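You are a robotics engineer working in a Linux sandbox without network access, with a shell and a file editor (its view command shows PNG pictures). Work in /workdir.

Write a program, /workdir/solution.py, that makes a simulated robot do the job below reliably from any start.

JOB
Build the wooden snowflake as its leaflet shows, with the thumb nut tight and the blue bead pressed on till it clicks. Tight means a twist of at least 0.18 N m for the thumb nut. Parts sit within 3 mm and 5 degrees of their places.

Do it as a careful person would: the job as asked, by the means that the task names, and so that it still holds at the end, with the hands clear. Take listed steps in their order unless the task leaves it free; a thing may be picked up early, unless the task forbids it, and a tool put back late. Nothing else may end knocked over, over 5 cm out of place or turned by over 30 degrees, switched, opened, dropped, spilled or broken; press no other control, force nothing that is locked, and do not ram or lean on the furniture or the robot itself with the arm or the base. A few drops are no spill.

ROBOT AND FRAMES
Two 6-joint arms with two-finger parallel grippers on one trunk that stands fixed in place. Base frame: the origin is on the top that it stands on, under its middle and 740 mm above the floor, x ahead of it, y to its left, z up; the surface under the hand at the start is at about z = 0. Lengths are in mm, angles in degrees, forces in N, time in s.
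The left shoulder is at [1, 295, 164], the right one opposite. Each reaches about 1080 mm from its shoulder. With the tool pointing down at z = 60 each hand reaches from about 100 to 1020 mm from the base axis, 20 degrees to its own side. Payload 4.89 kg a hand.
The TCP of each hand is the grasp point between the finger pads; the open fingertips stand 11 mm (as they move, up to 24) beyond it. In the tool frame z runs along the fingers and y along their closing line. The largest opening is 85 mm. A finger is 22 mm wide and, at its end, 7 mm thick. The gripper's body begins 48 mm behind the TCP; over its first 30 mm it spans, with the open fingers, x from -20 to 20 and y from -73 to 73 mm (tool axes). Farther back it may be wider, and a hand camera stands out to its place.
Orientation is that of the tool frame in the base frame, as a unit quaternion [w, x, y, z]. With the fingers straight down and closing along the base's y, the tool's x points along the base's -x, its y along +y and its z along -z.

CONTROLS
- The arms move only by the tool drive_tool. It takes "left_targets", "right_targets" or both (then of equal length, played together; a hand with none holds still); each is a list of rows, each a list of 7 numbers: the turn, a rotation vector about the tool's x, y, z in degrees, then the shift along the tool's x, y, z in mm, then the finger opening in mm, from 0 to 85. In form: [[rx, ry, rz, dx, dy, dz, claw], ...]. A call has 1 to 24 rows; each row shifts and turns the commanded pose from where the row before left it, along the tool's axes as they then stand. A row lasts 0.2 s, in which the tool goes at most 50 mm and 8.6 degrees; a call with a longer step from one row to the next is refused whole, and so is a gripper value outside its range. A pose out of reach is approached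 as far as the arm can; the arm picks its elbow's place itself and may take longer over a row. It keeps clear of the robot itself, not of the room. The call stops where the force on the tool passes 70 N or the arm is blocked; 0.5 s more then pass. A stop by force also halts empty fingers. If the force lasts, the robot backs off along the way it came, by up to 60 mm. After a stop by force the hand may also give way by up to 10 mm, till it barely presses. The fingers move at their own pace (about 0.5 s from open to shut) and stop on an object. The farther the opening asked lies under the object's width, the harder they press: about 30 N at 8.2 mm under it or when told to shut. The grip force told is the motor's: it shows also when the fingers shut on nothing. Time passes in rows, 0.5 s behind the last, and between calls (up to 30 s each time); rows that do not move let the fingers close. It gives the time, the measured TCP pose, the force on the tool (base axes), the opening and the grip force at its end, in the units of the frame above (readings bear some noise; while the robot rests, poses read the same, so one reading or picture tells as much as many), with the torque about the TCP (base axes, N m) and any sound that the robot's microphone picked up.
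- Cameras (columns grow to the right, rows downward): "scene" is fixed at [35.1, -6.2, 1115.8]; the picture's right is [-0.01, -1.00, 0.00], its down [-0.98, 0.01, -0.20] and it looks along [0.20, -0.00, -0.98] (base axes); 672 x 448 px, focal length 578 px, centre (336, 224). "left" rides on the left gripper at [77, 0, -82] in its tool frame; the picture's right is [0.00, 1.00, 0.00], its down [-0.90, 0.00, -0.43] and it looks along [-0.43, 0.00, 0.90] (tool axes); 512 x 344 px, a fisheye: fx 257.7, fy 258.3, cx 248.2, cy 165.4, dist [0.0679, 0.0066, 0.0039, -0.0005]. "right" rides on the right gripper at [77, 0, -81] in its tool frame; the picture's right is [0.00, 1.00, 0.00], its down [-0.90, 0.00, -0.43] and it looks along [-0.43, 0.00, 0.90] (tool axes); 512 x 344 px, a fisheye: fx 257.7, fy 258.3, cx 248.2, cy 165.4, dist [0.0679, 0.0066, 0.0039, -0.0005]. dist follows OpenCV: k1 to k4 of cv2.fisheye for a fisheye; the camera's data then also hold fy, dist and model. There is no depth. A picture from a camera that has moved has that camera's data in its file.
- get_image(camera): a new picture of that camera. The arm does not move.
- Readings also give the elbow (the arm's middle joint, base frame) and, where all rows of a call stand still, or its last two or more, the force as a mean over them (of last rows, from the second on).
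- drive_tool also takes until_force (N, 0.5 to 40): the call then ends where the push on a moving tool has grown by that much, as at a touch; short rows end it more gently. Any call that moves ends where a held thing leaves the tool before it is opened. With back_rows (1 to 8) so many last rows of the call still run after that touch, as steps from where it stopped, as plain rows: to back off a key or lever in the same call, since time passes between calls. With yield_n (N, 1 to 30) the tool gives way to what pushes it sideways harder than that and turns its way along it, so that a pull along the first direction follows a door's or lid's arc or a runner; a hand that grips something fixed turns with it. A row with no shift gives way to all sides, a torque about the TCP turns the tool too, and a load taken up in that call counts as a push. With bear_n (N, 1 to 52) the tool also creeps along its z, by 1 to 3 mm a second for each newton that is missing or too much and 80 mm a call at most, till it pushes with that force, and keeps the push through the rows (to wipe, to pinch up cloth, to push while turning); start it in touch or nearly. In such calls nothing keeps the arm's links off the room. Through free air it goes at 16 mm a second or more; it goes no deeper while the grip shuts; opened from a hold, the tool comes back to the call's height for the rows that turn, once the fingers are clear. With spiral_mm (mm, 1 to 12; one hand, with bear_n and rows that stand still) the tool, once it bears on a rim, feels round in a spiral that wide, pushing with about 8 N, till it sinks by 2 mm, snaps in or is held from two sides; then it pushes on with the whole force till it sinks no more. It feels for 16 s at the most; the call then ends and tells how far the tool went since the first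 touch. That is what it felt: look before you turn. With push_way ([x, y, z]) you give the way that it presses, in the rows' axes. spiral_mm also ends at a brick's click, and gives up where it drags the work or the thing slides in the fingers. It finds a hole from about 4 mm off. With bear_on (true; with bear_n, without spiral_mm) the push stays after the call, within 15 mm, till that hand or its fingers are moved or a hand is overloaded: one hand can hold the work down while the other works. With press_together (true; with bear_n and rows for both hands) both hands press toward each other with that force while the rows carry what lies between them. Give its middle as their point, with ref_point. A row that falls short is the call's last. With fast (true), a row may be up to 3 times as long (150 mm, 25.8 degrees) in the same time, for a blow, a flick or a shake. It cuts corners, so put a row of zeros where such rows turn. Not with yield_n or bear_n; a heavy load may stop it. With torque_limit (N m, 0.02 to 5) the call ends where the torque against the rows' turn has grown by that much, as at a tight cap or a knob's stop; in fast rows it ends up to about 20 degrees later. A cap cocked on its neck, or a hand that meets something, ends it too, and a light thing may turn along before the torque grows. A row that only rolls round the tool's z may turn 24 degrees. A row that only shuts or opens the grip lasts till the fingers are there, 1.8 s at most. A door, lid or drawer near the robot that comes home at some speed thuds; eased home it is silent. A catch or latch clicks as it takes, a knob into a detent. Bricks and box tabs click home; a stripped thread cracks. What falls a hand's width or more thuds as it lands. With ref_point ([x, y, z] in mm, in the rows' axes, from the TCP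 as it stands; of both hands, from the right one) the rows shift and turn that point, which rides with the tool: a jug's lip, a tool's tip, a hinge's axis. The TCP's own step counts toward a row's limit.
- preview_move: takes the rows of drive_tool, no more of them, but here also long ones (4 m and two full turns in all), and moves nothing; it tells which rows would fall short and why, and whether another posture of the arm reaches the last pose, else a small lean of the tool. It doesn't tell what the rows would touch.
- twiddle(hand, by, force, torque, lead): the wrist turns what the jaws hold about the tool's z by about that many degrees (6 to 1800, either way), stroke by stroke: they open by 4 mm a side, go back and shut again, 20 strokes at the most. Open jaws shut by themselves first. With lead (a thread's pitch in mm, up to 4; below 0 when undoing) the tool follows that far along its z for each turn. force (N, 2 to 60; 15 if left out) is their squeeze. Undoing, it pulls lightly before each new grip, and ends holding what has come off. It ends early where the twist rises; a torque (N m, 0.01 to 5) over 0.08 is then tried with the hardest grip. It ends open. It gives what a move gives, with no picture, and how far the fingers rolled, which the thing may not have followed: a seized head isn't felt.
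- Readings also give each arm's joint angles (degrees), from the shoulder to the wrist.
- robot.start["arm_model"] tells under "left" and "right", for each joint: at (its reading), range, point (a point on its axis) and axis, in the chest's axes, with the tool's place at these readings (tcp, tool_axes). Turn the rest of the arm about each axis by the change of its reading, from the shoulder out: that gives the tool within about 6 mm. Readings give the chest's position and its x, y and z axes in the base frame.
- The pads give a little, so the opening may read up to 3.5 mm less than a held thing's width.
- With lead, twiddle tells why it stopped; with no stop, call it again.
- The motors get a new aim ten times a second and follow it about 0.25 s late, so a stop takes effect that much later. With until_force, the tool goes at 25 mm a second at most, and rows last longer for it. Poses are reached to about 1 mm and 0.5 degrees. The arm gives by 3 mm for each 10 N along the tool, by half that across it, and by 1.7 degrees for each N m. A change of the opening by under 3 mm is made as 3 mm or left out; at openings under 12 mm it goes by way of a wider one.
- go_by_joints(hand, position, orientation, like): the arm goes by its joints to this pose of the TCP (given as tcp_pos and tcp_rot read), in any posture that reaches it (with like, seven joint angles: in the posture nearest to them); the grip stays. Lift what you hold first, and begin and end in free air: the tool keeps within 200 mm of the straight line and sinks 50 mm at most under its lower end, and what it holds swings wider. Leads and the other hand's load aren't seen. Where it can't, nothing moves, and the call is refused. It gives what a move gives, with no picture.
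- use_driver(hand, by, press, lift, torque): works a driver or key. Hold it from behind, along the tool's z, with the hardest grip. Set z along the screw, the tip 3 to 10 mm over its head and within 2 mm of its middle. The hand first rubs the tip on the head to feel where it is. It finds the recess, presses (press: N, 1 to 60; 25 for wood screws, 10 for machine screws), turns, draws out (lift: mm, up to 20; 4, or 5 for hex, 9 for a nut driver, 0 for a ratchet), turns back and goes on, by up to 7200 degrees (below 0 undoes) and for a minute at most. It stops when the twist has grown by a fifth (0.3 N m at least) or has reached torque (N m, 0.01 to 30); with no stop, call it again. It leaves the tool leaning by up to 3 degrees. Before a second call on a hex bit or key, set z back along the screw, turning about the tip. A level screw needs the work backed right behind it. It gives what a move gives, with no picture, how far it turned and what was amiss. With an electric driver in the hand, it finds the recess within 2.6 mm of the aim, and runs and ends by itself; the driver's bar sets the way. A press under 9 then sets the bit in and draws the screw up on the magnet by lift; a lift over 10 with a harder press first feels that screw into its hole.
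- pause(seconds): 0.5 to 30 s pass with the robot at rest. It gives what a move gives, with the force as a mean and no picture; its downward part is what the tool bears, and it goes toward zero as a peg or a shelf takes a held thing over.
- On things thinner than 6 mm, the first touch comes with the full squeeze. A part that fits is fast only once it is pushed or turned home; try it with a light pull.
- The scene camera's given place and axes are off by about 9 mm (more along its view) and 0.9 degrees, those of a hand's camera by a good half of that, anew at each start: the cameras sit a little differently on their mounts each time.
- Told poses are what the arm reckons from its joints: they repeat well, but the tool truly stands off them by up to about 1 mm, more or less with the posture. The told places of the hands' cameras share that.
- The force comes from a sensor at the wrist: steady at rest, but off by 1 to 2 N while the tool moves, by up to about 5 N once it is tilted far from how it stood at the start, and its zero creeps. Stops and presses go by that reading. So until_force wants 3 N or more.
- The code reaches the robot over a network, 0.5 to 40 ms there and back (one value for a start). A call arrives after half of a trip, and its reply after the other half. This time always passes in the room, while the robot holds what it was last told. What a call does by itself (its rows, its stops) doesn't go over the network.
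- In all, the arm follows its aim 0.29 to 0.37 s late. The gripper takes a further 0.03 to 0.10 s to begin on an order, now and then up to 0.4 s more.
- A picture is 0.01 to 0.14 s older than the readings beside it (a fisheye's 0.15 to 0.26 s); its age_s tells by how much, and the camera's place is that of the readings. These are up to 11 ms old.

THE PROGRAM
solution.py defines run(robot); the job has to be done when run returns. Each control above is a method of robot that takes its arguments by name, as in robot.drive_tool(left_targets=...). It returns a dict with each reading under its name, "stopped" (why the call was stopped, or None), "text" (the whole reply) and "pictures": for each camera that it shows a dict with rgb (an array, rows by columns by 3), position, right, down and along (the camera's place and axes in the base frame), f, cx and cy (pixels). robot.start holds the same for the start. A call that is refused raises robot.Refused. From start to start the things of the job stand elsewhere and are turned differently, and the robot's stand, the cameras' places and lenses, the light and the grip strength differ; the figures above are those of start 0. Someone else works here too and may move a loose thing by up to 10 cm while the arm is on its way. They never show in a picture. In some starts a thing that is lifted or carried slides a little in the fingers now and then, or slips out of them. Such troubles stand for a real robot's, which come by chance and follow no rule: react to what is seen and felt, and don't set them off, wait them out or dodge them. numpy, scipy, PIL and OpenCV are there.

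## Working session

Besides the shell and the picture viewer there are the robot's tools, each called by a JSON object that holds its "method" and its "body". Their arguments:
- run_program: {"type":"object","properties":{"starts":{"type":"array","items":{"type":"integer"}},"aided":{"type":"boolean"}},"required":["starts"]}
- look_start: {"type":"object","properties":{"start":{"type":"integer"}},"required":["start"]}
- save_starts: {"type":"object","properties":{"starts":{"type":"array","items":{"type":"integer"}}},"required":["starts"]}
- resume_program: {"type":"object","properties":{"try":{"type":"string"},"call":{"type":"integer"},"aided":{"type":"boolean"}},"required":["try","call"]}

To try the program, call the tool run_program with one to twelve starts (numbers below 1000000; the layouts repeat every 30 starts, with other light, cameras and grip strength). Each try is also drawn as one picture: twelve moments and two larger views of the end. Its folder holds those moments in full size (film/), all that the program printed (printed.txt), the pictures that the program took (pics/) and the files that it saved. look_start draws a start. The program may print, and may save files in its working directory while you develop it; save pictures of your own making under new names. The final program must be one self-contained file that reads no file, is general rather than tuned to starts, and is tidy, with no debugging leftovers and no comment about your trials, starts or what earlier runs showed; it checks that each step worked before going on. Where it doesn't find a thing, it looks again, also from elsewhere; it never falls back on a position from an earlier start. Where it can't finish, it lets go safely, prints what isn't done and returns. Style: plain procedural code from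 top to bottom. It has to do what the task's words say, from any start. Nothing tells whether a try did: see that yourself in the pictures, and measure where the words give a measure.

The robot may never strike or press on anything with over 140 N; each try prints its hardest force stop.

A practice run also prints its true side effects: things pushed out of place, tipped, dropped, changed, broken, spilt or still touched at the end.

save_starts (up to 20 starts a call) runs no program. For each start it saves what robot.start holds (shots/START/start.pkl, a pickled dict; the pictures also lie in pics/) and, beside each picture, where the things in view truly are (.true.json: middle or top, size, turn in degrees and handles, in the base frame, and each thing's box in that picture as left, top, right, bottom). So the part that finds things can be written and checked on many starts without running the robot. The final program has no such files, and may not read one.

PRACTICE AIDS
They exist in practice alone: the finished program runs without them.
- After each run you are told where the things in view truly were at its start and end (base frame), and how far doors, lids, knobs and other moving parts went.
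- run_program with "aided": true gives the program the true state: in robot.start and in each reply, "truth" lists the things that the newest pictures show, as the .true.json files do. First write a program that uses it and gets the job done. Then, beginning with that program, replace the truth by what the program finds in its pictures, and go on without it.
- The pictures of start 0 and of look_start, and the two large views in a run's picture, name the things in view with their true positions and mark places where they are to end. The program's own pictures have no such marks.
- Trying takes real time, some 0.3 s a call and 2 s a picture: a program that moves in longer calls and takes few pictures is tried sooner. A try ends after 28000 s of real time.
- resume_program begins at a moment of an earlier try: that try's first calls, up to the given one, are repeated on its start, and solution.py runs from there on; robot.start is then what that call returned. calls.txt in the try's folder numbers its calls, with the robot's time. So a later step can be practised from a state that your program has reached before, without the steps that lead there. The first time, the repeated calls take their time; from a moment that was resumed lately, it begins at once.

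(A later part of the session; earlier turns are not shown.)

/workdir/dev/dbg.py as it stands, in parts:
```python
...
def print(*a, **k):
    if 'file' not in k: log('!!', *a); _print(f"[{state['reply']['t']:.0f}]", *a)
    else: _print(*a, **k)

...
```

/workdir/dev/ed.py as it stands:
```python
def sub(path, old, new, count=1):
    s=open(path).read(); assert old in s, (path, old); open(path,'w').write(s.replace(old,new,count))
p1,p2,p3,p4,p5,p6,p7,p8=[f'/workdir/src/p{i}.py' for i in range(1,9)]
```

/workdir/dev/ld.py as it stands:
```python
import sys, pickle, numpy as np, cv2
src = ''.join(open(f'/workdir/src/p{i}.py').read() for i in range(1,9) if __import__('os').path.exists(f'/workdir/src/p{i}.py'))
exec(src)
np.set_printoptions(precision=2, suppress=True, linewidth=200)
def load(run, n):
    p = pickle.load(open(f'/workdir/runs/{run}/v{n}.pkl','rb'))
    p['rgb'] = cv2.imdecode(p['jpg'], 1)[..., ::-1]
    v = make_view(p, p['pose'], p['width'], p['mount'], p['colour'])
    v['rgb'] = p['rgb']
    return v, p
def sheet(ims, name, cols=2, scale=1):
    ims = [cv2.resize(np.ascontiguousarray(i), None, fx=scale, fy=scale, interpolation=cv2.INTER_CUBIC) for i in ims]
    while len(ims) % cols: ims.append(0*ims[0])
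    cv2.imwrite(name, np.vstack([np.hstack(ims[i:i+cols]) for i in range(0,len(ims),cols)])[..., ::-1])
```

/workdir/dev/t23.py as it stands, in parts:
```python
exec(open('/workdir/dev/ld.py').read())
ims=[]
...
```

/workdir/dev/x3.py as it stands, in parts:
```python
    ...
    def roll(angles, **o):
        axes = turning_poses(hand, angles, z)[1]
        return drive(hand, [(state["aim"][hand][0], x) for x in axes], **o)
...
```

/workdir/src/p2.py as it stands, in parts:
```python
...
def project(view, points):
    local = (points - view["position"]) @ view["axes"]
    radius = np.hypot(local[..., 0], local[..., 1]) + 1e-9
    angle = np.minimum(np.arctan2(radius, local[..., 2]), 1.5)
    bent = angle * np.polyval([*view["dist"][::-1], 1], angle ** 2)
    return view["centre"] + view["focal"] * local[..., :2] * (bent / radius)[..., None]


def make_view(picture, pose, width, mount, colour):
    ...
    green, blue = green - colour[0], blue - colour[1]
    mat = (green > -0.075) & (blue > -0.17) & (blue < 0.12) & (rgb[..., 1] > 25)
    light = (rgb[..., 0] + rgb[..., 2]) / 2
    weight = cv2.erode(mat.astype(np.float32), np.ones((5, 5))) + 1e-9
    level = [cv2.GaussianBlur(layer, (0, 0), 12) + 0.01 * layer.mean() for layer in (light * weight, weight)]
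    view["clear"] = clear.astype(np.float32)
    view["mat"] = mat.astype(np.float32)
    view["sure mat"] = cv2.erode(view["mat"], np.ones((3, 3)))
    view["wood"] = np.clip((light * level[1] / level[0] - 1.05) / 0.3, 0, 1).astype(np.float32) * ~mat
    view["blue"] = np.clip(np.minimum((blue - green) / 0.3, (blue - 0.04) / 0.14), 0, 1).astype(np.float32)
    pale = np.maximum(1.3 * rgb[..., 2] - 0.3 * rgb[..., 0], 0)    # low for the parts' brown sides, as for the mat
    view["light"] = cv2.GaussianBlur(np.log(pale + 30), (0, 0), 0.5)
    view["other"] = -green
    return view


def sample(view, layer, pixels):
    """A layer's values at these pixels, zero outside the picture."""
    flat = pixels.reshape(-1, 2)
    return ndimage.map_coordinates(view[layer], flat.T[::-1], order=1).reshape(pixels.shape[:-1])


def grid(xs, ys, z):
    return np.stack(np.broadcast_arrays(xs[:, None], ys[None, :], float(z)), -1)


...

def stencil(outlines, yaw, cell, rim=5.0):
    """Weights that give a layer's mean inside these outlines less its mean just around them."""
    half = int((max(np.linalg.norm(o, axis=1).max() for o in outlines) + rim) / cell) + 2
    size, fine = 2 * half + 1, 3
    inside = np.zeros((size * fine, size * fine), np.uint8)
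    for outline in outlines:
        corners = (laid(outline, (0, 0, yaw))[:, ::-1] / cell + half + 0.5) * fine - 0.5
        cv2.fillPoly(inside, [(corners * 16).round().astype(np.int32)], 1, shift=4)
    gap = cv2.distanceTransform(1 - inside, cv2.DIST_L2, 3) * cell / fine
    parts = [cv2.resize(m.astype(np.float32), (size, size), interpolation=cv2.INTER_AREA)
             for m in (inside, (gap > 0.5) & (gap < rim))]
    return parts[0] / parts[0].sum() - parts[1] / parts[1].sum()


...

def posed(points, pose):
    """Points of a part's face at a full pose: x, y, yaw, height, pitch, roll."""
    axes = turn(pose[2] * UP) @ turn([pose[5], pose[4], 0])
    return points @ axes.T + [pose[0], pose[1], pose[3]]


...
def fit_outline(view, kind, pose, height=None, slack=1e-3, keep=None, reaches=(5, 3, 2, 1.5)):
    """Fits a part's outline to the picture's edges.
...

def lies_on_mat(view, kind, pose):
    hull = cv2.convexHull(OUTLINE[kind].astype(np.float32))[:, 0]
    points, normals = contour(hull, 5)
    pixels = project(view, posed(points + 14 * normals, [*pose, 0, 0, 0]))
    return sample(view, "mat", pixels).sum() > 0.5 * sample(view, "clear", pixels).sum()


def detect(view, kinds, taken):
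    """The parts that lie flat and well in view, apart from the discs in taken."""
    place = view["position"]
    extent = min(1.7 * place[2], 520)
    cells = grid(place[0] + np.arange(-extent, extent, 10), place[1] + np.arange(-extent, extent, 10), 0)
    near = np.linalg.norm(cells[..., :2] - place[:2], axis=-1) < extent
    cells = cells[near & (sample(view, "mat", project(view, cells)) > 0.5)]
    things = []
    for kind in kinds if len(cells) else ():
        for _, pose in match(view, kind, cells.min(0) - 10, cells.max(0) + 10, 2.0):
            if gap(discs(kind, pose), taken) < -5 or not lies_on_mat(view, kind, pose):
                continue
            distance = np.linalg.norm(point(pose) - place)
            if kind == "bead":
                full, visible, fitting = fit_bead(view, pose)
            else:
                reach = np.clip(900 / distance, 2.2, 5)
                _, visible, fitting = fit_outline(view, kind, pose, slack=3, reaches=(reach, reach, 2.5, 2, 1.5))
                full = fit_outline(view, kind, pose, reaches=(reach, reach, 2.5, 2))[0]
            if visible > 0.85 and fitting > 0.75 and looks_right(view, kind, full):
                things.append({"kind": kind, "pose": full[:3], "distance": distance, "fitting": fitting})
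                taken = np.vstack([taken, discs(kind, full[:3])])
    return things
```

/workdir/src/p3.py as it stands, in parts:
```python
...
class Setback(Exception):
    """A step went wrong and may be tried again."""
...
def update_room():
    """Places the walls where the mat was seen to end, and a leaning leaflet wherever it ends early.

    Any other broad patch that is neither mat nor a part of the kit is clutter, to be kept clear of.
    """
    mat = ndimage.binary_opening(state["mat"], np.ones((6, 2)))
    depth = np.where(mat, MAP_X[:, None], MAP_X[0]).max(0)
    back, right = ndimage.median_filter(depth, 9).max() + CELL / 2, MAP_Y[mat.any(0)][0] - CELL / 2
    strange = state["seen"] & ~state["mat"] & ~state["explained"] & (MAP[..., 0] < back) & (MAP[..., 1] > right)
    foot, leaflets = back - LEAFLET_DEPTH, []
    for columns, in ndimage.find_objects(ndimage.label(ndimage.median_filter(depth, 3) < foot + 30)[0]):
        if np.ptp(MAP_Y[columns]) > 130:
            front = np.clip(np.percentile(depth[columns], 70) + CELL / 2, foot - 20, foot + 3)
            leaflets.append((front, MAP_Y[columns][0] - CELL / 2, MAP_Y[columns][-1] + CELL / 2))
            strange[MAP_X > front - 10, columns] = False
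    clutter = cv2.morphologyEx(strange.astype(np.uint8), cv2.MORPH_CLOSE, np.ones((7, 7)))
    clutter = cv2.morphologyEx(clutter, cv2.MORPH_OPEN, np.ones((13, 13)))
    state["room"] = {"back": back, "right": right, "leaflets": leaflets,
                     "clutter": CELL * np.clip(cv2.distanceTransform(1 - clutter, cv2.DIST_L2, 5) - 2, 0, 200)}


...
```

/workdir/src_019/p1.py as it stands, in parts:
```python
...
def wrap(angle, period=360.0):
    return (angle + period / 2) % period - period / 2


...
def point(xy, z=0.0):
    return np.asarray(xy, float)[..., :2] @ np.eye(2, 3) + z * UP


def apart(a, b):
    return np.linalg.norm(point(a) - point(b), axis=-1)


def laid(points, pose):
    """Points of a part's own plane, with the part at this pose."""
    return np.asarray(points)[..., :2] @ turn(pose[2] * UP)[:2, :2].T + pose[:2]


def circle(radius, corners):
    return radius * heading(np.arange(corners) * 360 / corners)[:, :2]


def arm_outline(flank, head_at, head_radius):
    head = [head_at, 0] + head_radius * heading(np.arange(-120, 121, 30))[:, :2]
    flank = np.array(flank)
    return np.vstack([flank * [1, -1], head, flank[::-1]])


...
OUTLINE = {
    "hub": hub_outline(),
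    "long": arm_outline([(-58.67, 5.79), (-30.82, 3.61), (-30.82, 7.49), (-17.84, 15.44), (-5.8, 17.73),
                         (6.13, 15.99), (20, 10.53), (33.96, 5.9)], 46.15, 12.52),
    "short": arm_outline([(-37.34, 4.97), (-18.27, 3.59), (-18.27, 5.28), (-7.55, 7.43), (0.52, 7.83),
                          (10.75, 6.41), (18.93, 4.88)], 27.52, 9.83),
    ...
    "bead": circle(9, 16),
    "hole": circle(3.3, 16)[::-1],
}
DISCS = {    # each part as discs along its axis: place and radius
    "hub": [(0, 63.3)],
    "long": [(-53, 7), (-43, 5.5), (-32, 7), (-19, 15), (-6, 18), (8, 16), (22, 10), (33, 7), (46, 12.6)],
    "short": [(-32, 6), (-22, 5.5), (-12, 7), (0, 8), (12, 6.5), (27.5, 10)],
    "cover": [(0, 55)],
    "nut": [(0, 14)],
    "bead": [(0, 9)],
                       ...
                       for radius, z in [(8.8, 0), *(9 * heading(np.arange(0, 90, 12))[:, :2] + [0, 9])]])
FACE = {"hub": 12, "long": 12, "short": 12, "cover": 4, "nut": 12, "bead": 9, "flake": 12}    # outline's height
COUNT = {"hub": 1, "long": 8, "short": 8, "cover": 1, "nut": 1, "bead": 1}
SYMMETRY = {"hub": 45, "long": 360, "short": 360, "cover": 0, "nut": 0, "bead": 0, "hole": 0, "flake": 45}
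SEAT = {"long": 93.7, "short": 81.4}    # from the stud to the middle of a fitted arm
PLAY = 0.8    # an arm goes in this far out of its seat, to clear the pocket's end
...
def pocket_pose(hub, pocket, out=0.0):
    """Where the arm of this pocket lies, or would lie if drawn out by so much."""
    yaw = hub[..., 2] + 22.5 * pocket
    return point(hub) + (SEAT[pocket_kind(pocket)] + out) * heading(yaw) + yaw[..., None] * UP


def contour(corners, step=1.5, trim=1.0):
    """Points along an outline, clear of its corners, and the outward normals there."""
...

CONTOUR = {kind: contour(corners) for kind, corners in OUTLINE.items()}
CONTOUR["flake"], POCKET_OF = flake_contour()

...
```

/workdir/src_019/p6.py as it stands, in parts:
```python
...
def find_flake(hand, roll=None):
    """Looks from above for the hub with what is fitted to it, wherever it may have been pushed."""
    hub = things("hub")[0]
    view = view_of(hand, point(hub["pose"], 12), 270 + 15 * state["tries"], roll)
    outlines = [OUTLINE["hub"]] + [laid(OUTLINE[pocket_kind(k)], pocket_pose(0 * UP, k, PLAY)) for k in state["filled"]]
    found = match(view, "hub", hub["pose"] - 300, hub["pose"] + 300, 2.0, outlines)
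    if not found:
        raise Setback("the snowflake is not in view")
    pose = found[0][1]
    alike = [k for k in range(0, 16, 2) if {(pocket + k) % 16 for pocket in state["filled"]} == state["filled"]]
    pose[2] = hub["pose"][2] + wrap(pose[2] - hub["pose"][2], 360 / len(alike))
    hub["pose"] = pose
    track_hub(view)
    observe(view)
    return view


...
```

View /workdir/pics/a.png

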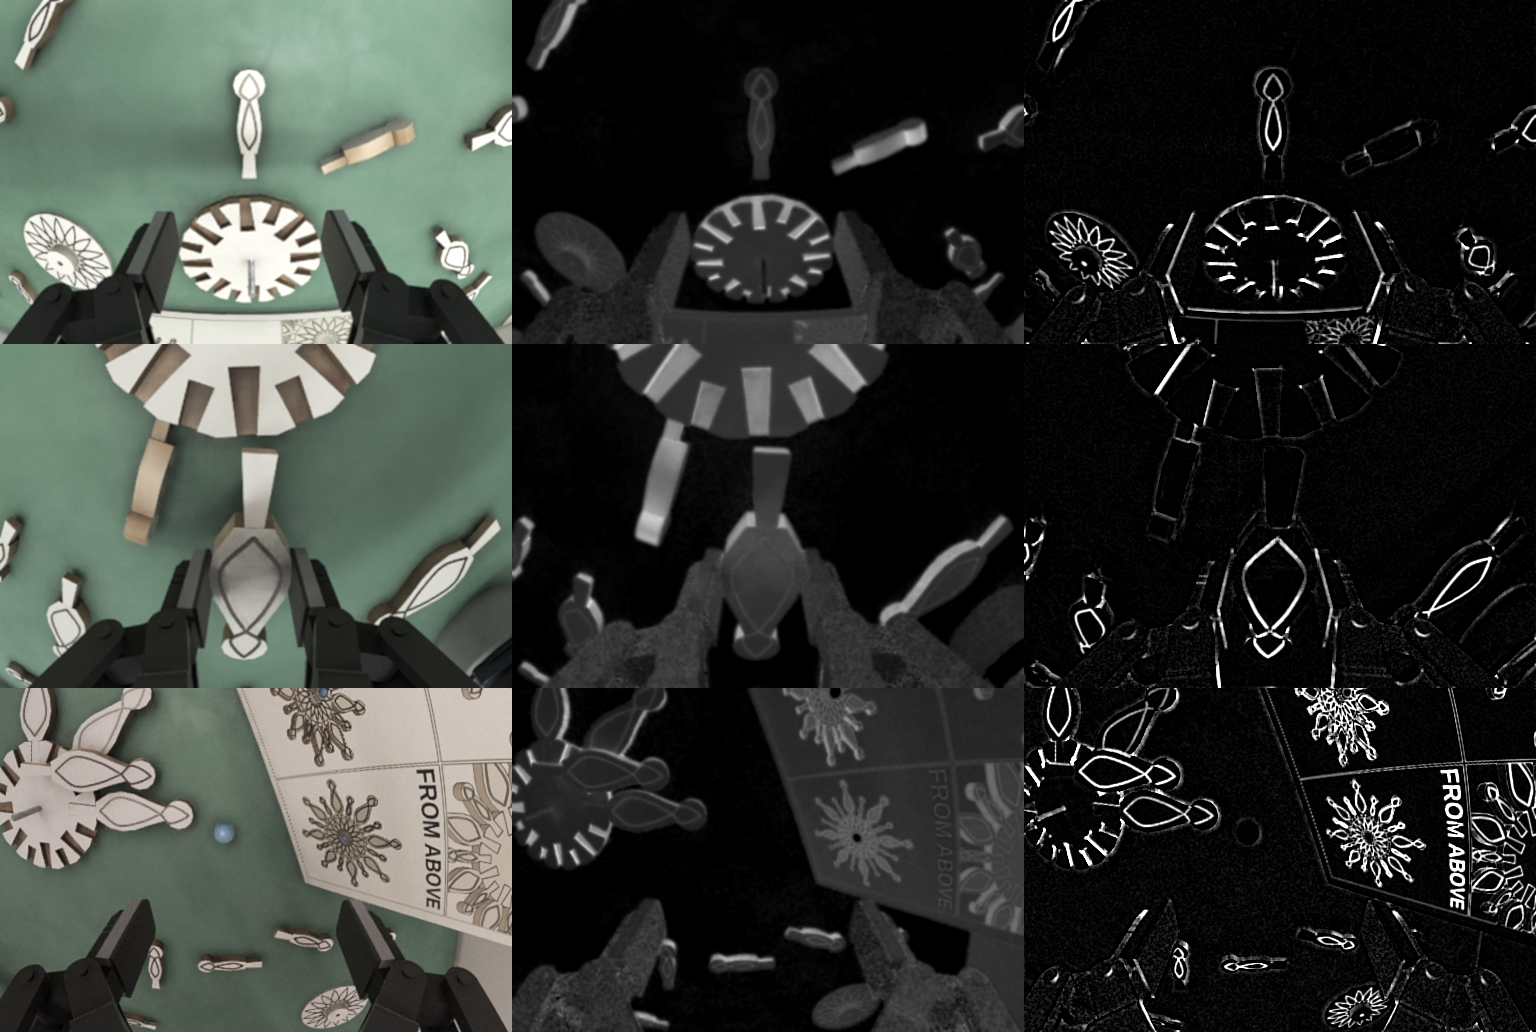

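```bash
cd /workdir && python - <<'E'
import sys; sys.path.insert(0,'/workdir/dev')
from ed import *
sub(p3,'foot - 20, foot + 3','foot - 40, foot + 3')
sub(p1,'''def arm_outline(flank''','''def mirrored(half):
    half = np.array(half)
    return np.vstack([half * [1, -1], half[-2:0:-1]])


def arm_outline(flank''')
sub(p1,'''    "hole": circle(3.3, 16)[::-1],
}
''','''    "hole": circle(3.3, 16)[::-1],
    "short edge": np.array([(-37.3, -6), (37.3, -6), (37.3, 6), (-37.3, 6)]),
    "long pattern": mirrored([(-26.2, 0), (-18, 7.6), (-12, 11.5), (-6, 12.8), (2, 11.5), (14, 7.9), (24, 3.2),
                              (30.3, 0), (36, 6.4), (39, 7.7), (44, 6.6), (50, 3.8), (55.3, 0)]),
    "short pattern": mirrored([(-15, 0), (-10, 2.9), (-5, 4.6), (2, 4), (12, 1.8), (17.3, 0), (22, 5), (24, 5.6),
                               (28, 4.4), (34.7, 0)]),
}
''')
sub(p1,'''FACE = {"hub": 12, "long": 12, "short": 12, "cover": 4, "nut": 12, "bead": 9, "flake": 12}    # outline's height''',
 '''FACE = dict.fromkeys([*OUTLINE, "flake"], 12) | {"cover": 4, "bead": 9, "short edge": 14}    # the outline's height''')
sub(p1,'''SYMMETRY = {"hub": 45, "long": 360, "short": 360, "cover": 0, "nut": 0, "bead": 0, "hole": 0, "flake": 45}''',
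 '''SYMMETRY = dict.fromkeys(OUTLINE, 360) | {"hub": 45, "flake": 45, "cover": 0, "nut": 0, "bead": 0, "hole": 0}
ARMS = ("long", "short")''')
sub(p1,'''CONTOUR = {kind: contour(corners) for kind, corners in OUTLINE.items()}
''','''def face_contour(kind):
    """An arm's contour together with the inner edge of its engraved pattern."""
    points, normals = CONTOUR[kind + " pattern"]
    return np.vstack([points - 0.55 * normals, CONTOUR[kind][0]]), np.vstack([normals, CONTOUR[kind][1]])


CONTOUR = {kind: contour(corners) for kind, corners in OUTLINE.items()}
CONTOUR.update({kind + " pattern": face_contour(kind) for kind in ARMS})
''')
sub(p2,'''    view["other"] = -green
''','''    view["other"] = -green
    view["solid"] = 1 - view["mat"]
    view["tan"] = view["wood"] * np.clip((-blue - 0.15) / 0.08, 0, 1).astype(np.float32)
    lines = cv2.morphologyEx(view["light"], cv2.MORPH_BLACKHAT, np.ones((5, 5)))
    view["lines"] = np.clip(cv2.dilate(lines, cv2.getStructuringElement(cv2.MORPH_CROSS, (3, 3))) / 0.15, 0, 1)
''')
s=open(p2).read()
a=s.index('def stencil'); b=s.index('def posed')
s=s[:a]+'''def stencil(outlines, yaw, cell, lined):
    """Weights that give a layer's mean inside these outlines, or on them if lined, less its mean just beside."""
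    half = int((max(np.linalg.norm(o, axis=1).max() for o in outlines) + 5) / cell) + 2
    size, fine = 2 * half + 1, 3
    inside = np.zeros((size * fine, size * fine), np.uint8)
    for outline in outlines:
        corners = (laid(outline, (0, 0, yaw))[:, ::-1] / cell + half + 0.5) * fine - 0.5
        corners = [(corners * 16).round().astype(np.int32)]
        if lined:
            cv2.polylines(inside, corners, True, 1, shift=4)
        else:
            cv2.fillPoly(inside, corners, 1, shift=4)
    away = cv2.distanceTransform(1 - inside, cv2.DIST_L2, 3) * cell / fine
    parts = [cv2.resize(m.astype(np.float32), (size, size), interpolation=cv2.INTER_AREA)
             for m in (inside, (away > (2 if lined else 0.5)) & (away < 5))]
    return parts[0] / parts[0].sum() - parts[1] / parts[1].sum()


def match(view, kind, low, high, cell, outlines=None, height=None):
    """Poses between the corners low and high where the picture looks like this part, best first."""
    xs, ys = np.arange(low[0], high[0], cell), np.arange(low[1], high[1], cell)
    pixels = project(view, grid(xs, ys, height or FACE[kind]))
    name = {"nut": "solid", "bead": "blue", "edge": "tan", "pattern": "lines"}.get(kind.split()[-1], "wood")
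    layer = sample(view, name, pixels)
    if name == "wood":
        layer = np.roll(cv2.morphologyEx(layer, cv2.MORPH_CLOSE, np.ones((2, 2)), anchor=(0, 0)), (1, 1), (0, 1))
    layer = (layer - 0.5) * sample(view, "clear", pixels)
    best, yaws = np.full(layer.shape, -1.0), np.zeros(layer.shape)
    for yaw in np.arange(0, 360 if outlines else SYMMETRY[kind] or 1, 3 if outlines or cell < 2 else 5):
        weights = stencil(outlines or [OUTLINE[kind]], yaw, cell, name == "lines")
        score = cv2.filter2D(layer, -1, weights, borderType=cv2.BORDER_CONSTANT)
        yaws[score > best] = yaw
        best = np.maximum(best, score)
    least = {"blue": 0.3, "lines": 0.35, "tan": 0.55}.get(name, 0.45)
    rows, columns = np.nonzero((best == ndimage.maximum_filter(best, int(20 / cell))) & (best > least))
    return np.c_[xs[rows], ys[columns], yaws[rows, columns]][np.argsort(-best[rows, columns])]


'''+s[b:]
s=s.replace('for _, pose in match(','for pose in match(')
s=s.replace('''def lies_on_mat(''','''def engraved(view, kind, full):
    """What share of an arm's pattern the picture shows, with the arm at this full pose."""
    return sample(view, "lines", project(view, posed(contour(OUTLINE[kind + " pattern"])[0], full))).mean()


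def lies_on_mat(''')
s=s.replace('''                things.append({"kind": kind, "pose": full[:3], "distance": distance, "fitting": fitting})
''','''                plain = kind == "short" and distance < 250 and engraved(view, kind, full) < 0.45
                lie = "face down" if plain else "flat"
                things.append({"kind": kind, "pose": full[:3], "lie": lie, "distance": distance})
''')
s+='''def detect_strays(view, kind, fitted):
    """Arms that have fallen badly: on their edge, or on top of other parts. fitted is the poses of those built in."""
    place, things = view["position"], []
    middle = place + view["axes"][:, 2] * place[2] / max(-view["axes"][2, 2], 0.7)
    for pose in match(view, "short edge", middle - 220, middle + 220, 1.25) if kind == "short" else ():
        if sample(view, "clear", project(view, posed(CONTOUR["short edge"][0], [*pose, 14, 0, 0]))).min() > 0.5:
            things.append({"kind": kind, "pose": pose, "lie": "on edge"})
    for height in (17, 24):
        for pose in match(view, kind + " pattern", middle - 200, middle + 200, 1.25, height=height)[:14]:
            full, visible, fitting = fit_outline(view, kind + " pattern", pose, height, 12, reaches=(3, 3, 2.5, 2, 1.5))
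            tops = posed(point(OUTLINE[kind]), full)[:, 2]
            level = place + (point(full, full[3]) - place) * (place[2] - 12) / (place[2] - full[3])
            known = any(apart(level, arm) < 6 and abs(wrap(arm[2] - full[2])) < 5 for arm in fitted)
            if (visible > 0.9 and fitting > 0.65 and engraved(view, kind, full) > 0.75 and not known
                    and 15.5 < full[3] < 36 and tops.max() > 20 and tops.min() > 2):
                things.append({"kind": kind, "pose": full[:3], "lie": "perched", "full": full})
    things = [{**thing, "distance": np.linalg.norm(point(thing["pose"]) - place)} for thing in things]
    return [thing for thing in things if thing["distance"] < 330]


'''
open(p2,'w').write(s)
sub(p6,'''    if not found:
        raise Setback("the snowflake is not in view")
    pose = found[0][1]''','''    if not len(found):
        raise Setback("the snowflake is not in view")
    pose = found[0]''')
E
tail -c 300 src/p2.py | head -3; grep -n "return things" -A4 src/p2.py | head -12
cat > dev/t24.py <<'E'
exec(open('/workdir/dev/ld.py').read())
import time
for run,kind,ns in (('018_start4','short',range(21,40)),('019_start9','long',(41,42,45,46,47,51,52,53,54,55))):
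  for n in ns:
    v,p=load(run,n); t=time.time(); hub=[t for t in p['things'] if t['kind']=='hub']
    fitted=[pocket_pose(hub[0]['pose'],k,PLAY) for k in p['filled']]
    r=detect_strays(v,kind,fitted); print(run,n,v['position'].round(),'%.1f'%(time.time()-t),[(x['lie'],x.get('full',x['pose']).round(1).tolist()) for x in r])
E
python dev/t24.py
```

```text
.max() > 20 and tops.min() > 2):
                things.append({"kind": kind, "pose": full[:3], "lie": "perched", "full": full})
    things = [{**thing, "distance": np.linalg.norm(point(thing["pose"]) - place)} for thing in things]
241:    return things
242-
243-
244-def detect_strays(view, kind, fitted):
245-    """Arms that have fallen badly: on their edge, or on top of other parts. fitted is the poses of those built in."""
018_start4 21 [316. -53. 173.] 2.9 [('perched', [363.8, -60.5, 351.0, 17.3, 4.9, 0.4]), ('perched', [363.8, -60.5, 351.0, 17.4, 5.0, 0.4])]
018_start4 22 [400. 174. 174.] 3.0 []
018_start4 23 [231.  23. 174.] 3.0 [('on edge', [293.4, 110.4, 114.0]), ('on edge', [300.9, 95.4, 117.0])]
018_start4 24 [405.  78. 174.] 2.9 [('on edge', [302.4, 95.2, 120.0])]
018_start4 25 [451. 371. 155.] 2.9 []
018_start4 26 [289.  56. 126.] 2.9 [('on edge', [287.4, 121.3, 117.0])]
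018_start4 27 [369. 103. 297.] 3.0 [('on edge', [289.5, 112.5, 126.0])]
018_start4 28 [ 430. -119.  177.] 3.0 [('perched', [377.8, -266.4, 328.0, 18.8, 3.1, -4.9]), ('perched', [377.9, -266.0, 327.6, 19.4, 3.5, -4.9])]
018_start4 29 [287. 219. 185.] 3.1 []
018_start4 30 [326.  67. 138.] 3.0 []
018_start4 31 [393. 359. 184.] 3.2 []
018_start4 32 [325.  67. 139.] 2.9 []
018_start4 33 [288. 202. 186.] 2.9 []
018_start4 34 [324.  68. 141.] 2.9 []
018_start4 35 [272. 197. 186.] 3.1 []
018_start4 36 [325.  67. 139.] 2.9 []
018_start4 37 [374. 334. 185.] 3.1 []
018_start4 38 [380. 228. 182.] 3.0 []
018_start4 39 [356.  62. 138.] 2.9 [('on edge', [280.6, 113.7, 126.0])]
019_start9 41 [ 256. -242.  376.] 1.0 []
019_start9 42 [ 505. -163.  230.] 1.0 [('perched', [395.6, -125.1, 328.2, 28.1, 9.8, 5.3]), ('perched', [395.7, -125.1, 328.2, 28.3, 9.7, 5.3])]
019_start9 45 [ 396. -247.  321.] 1.0 []
019_start9 46 [ 563. -434.  347.] 0.9 []
019_start9 47 [239. 130. 283.] 1.0 []
019_start9 51 [ 215. -196.  312.] 0.9 []
019_start9 52 [235. -63. 309.] 1.0 []
019_start9 53 [244. -33. 302.] 0.9 []
019_start9 54 [407. 617. 335.] 0.9 []
019_start9 55 [419. 397. 269.] 1.0 []
```

```bash
cd /workdir && python - <<'E'
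import sys; sys.path.insert(0,'/workdir/dev')
from ed import *
sub(p2,'''    view["wood"] = np.clip((light * level[1] / level[0] - 1.05) / 0.3, 0, 1).astype(np.float32) * ~mat
''','''    brighter = (light * level[1] / level[0]).astype(np.float32)
    view["wood"] = np.clip((brighter - 1.05) / 0.3, 0, 1) * ~mat
''')
sub(p2,'''view["wood"] * np.clip((-blue - 0.15) / 0.08, 0, 1).astype(np.float32)''','''np.clip(np.minimum((brighter - 0.6) / 0.25, (-blue - 0.13) / 0.08), 0, 1).astype(np.float32)''')
E
cat > dev/t25.py <<'E'
exec(open('/workdir/dev/ld.py').read())
ims=[]
for n in (23,24,26,27,29,39):
    v,p=load('018_start4',n); c=project(v,np.array([291,114,14.])).astype(int); G=lambda x:np.dstack([np.clip(x*255,0,255).astype(np.uint8)]*3)
    cut=lambda im: cv2.getRectSubPix(np.ascontiguousarray(im),(130,130),tuple(c.astype(float)))
    ims+=[np.vstack([cut(v['rgb']),cut(G(v['tan']))])]; print(n,match(v,'short edge',[200,0],[400,200],1.25).tolist())
sheet(ims,'/workdir/pics/a.png',6,2)
import glob
for run in sorted(glob.glob('runs/020*'))+['runs/019_start10','runs/019_start11','runs/019_start12']:
    e=[]
    for n in range(3,16):
        try: v,p=load(run[5:],n)
        except: break
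        for t in p['things']:
            d=np.linalg.norm(point(t['pose'])-v['position'])
            if t['kind']=='short' and d<270:
                full,vis,fit=fit_outline(v,'short',t['pose'])
                if vis>.85 and fit>.75: e.append((round(float(engraved(v,'short',full)),2),int(d)))
    print(run,len(e),sorted(e)[:4])
E
python dev/t25.py
```

```text
23 [[292.5, 111.25, 114.0]]
24 [[295.0, 108.75, 126.0]]
26 [[287.5, 121.25, 117.0]]
27 [[290.0, 112.5, 126.0], [306.25, 91.25, 129.0]]
29 []
39 [[281.25, 113.75, 126.0], [298.75, 91.25, 129.0]]
runs/020_start0 0 []
runs/020_start1 1 [(1.0, 265)]
runs/020_start2 0 []
runs/020_start3 0 []
runs/020_start4 0 []
runs/020_start5 1 [(0.99, 250)]
runs/020_start6 1 [(1.0, 251)]
runs/020_start7 0 []
runs/020_start8 2 [(1.0, 228), (1.0, 266)]
runs/020_start9 0 []
runs/019_start10 1 [(1.0, 196)]
runs/019_start11 0 []
runs/019_start12 0 []
```

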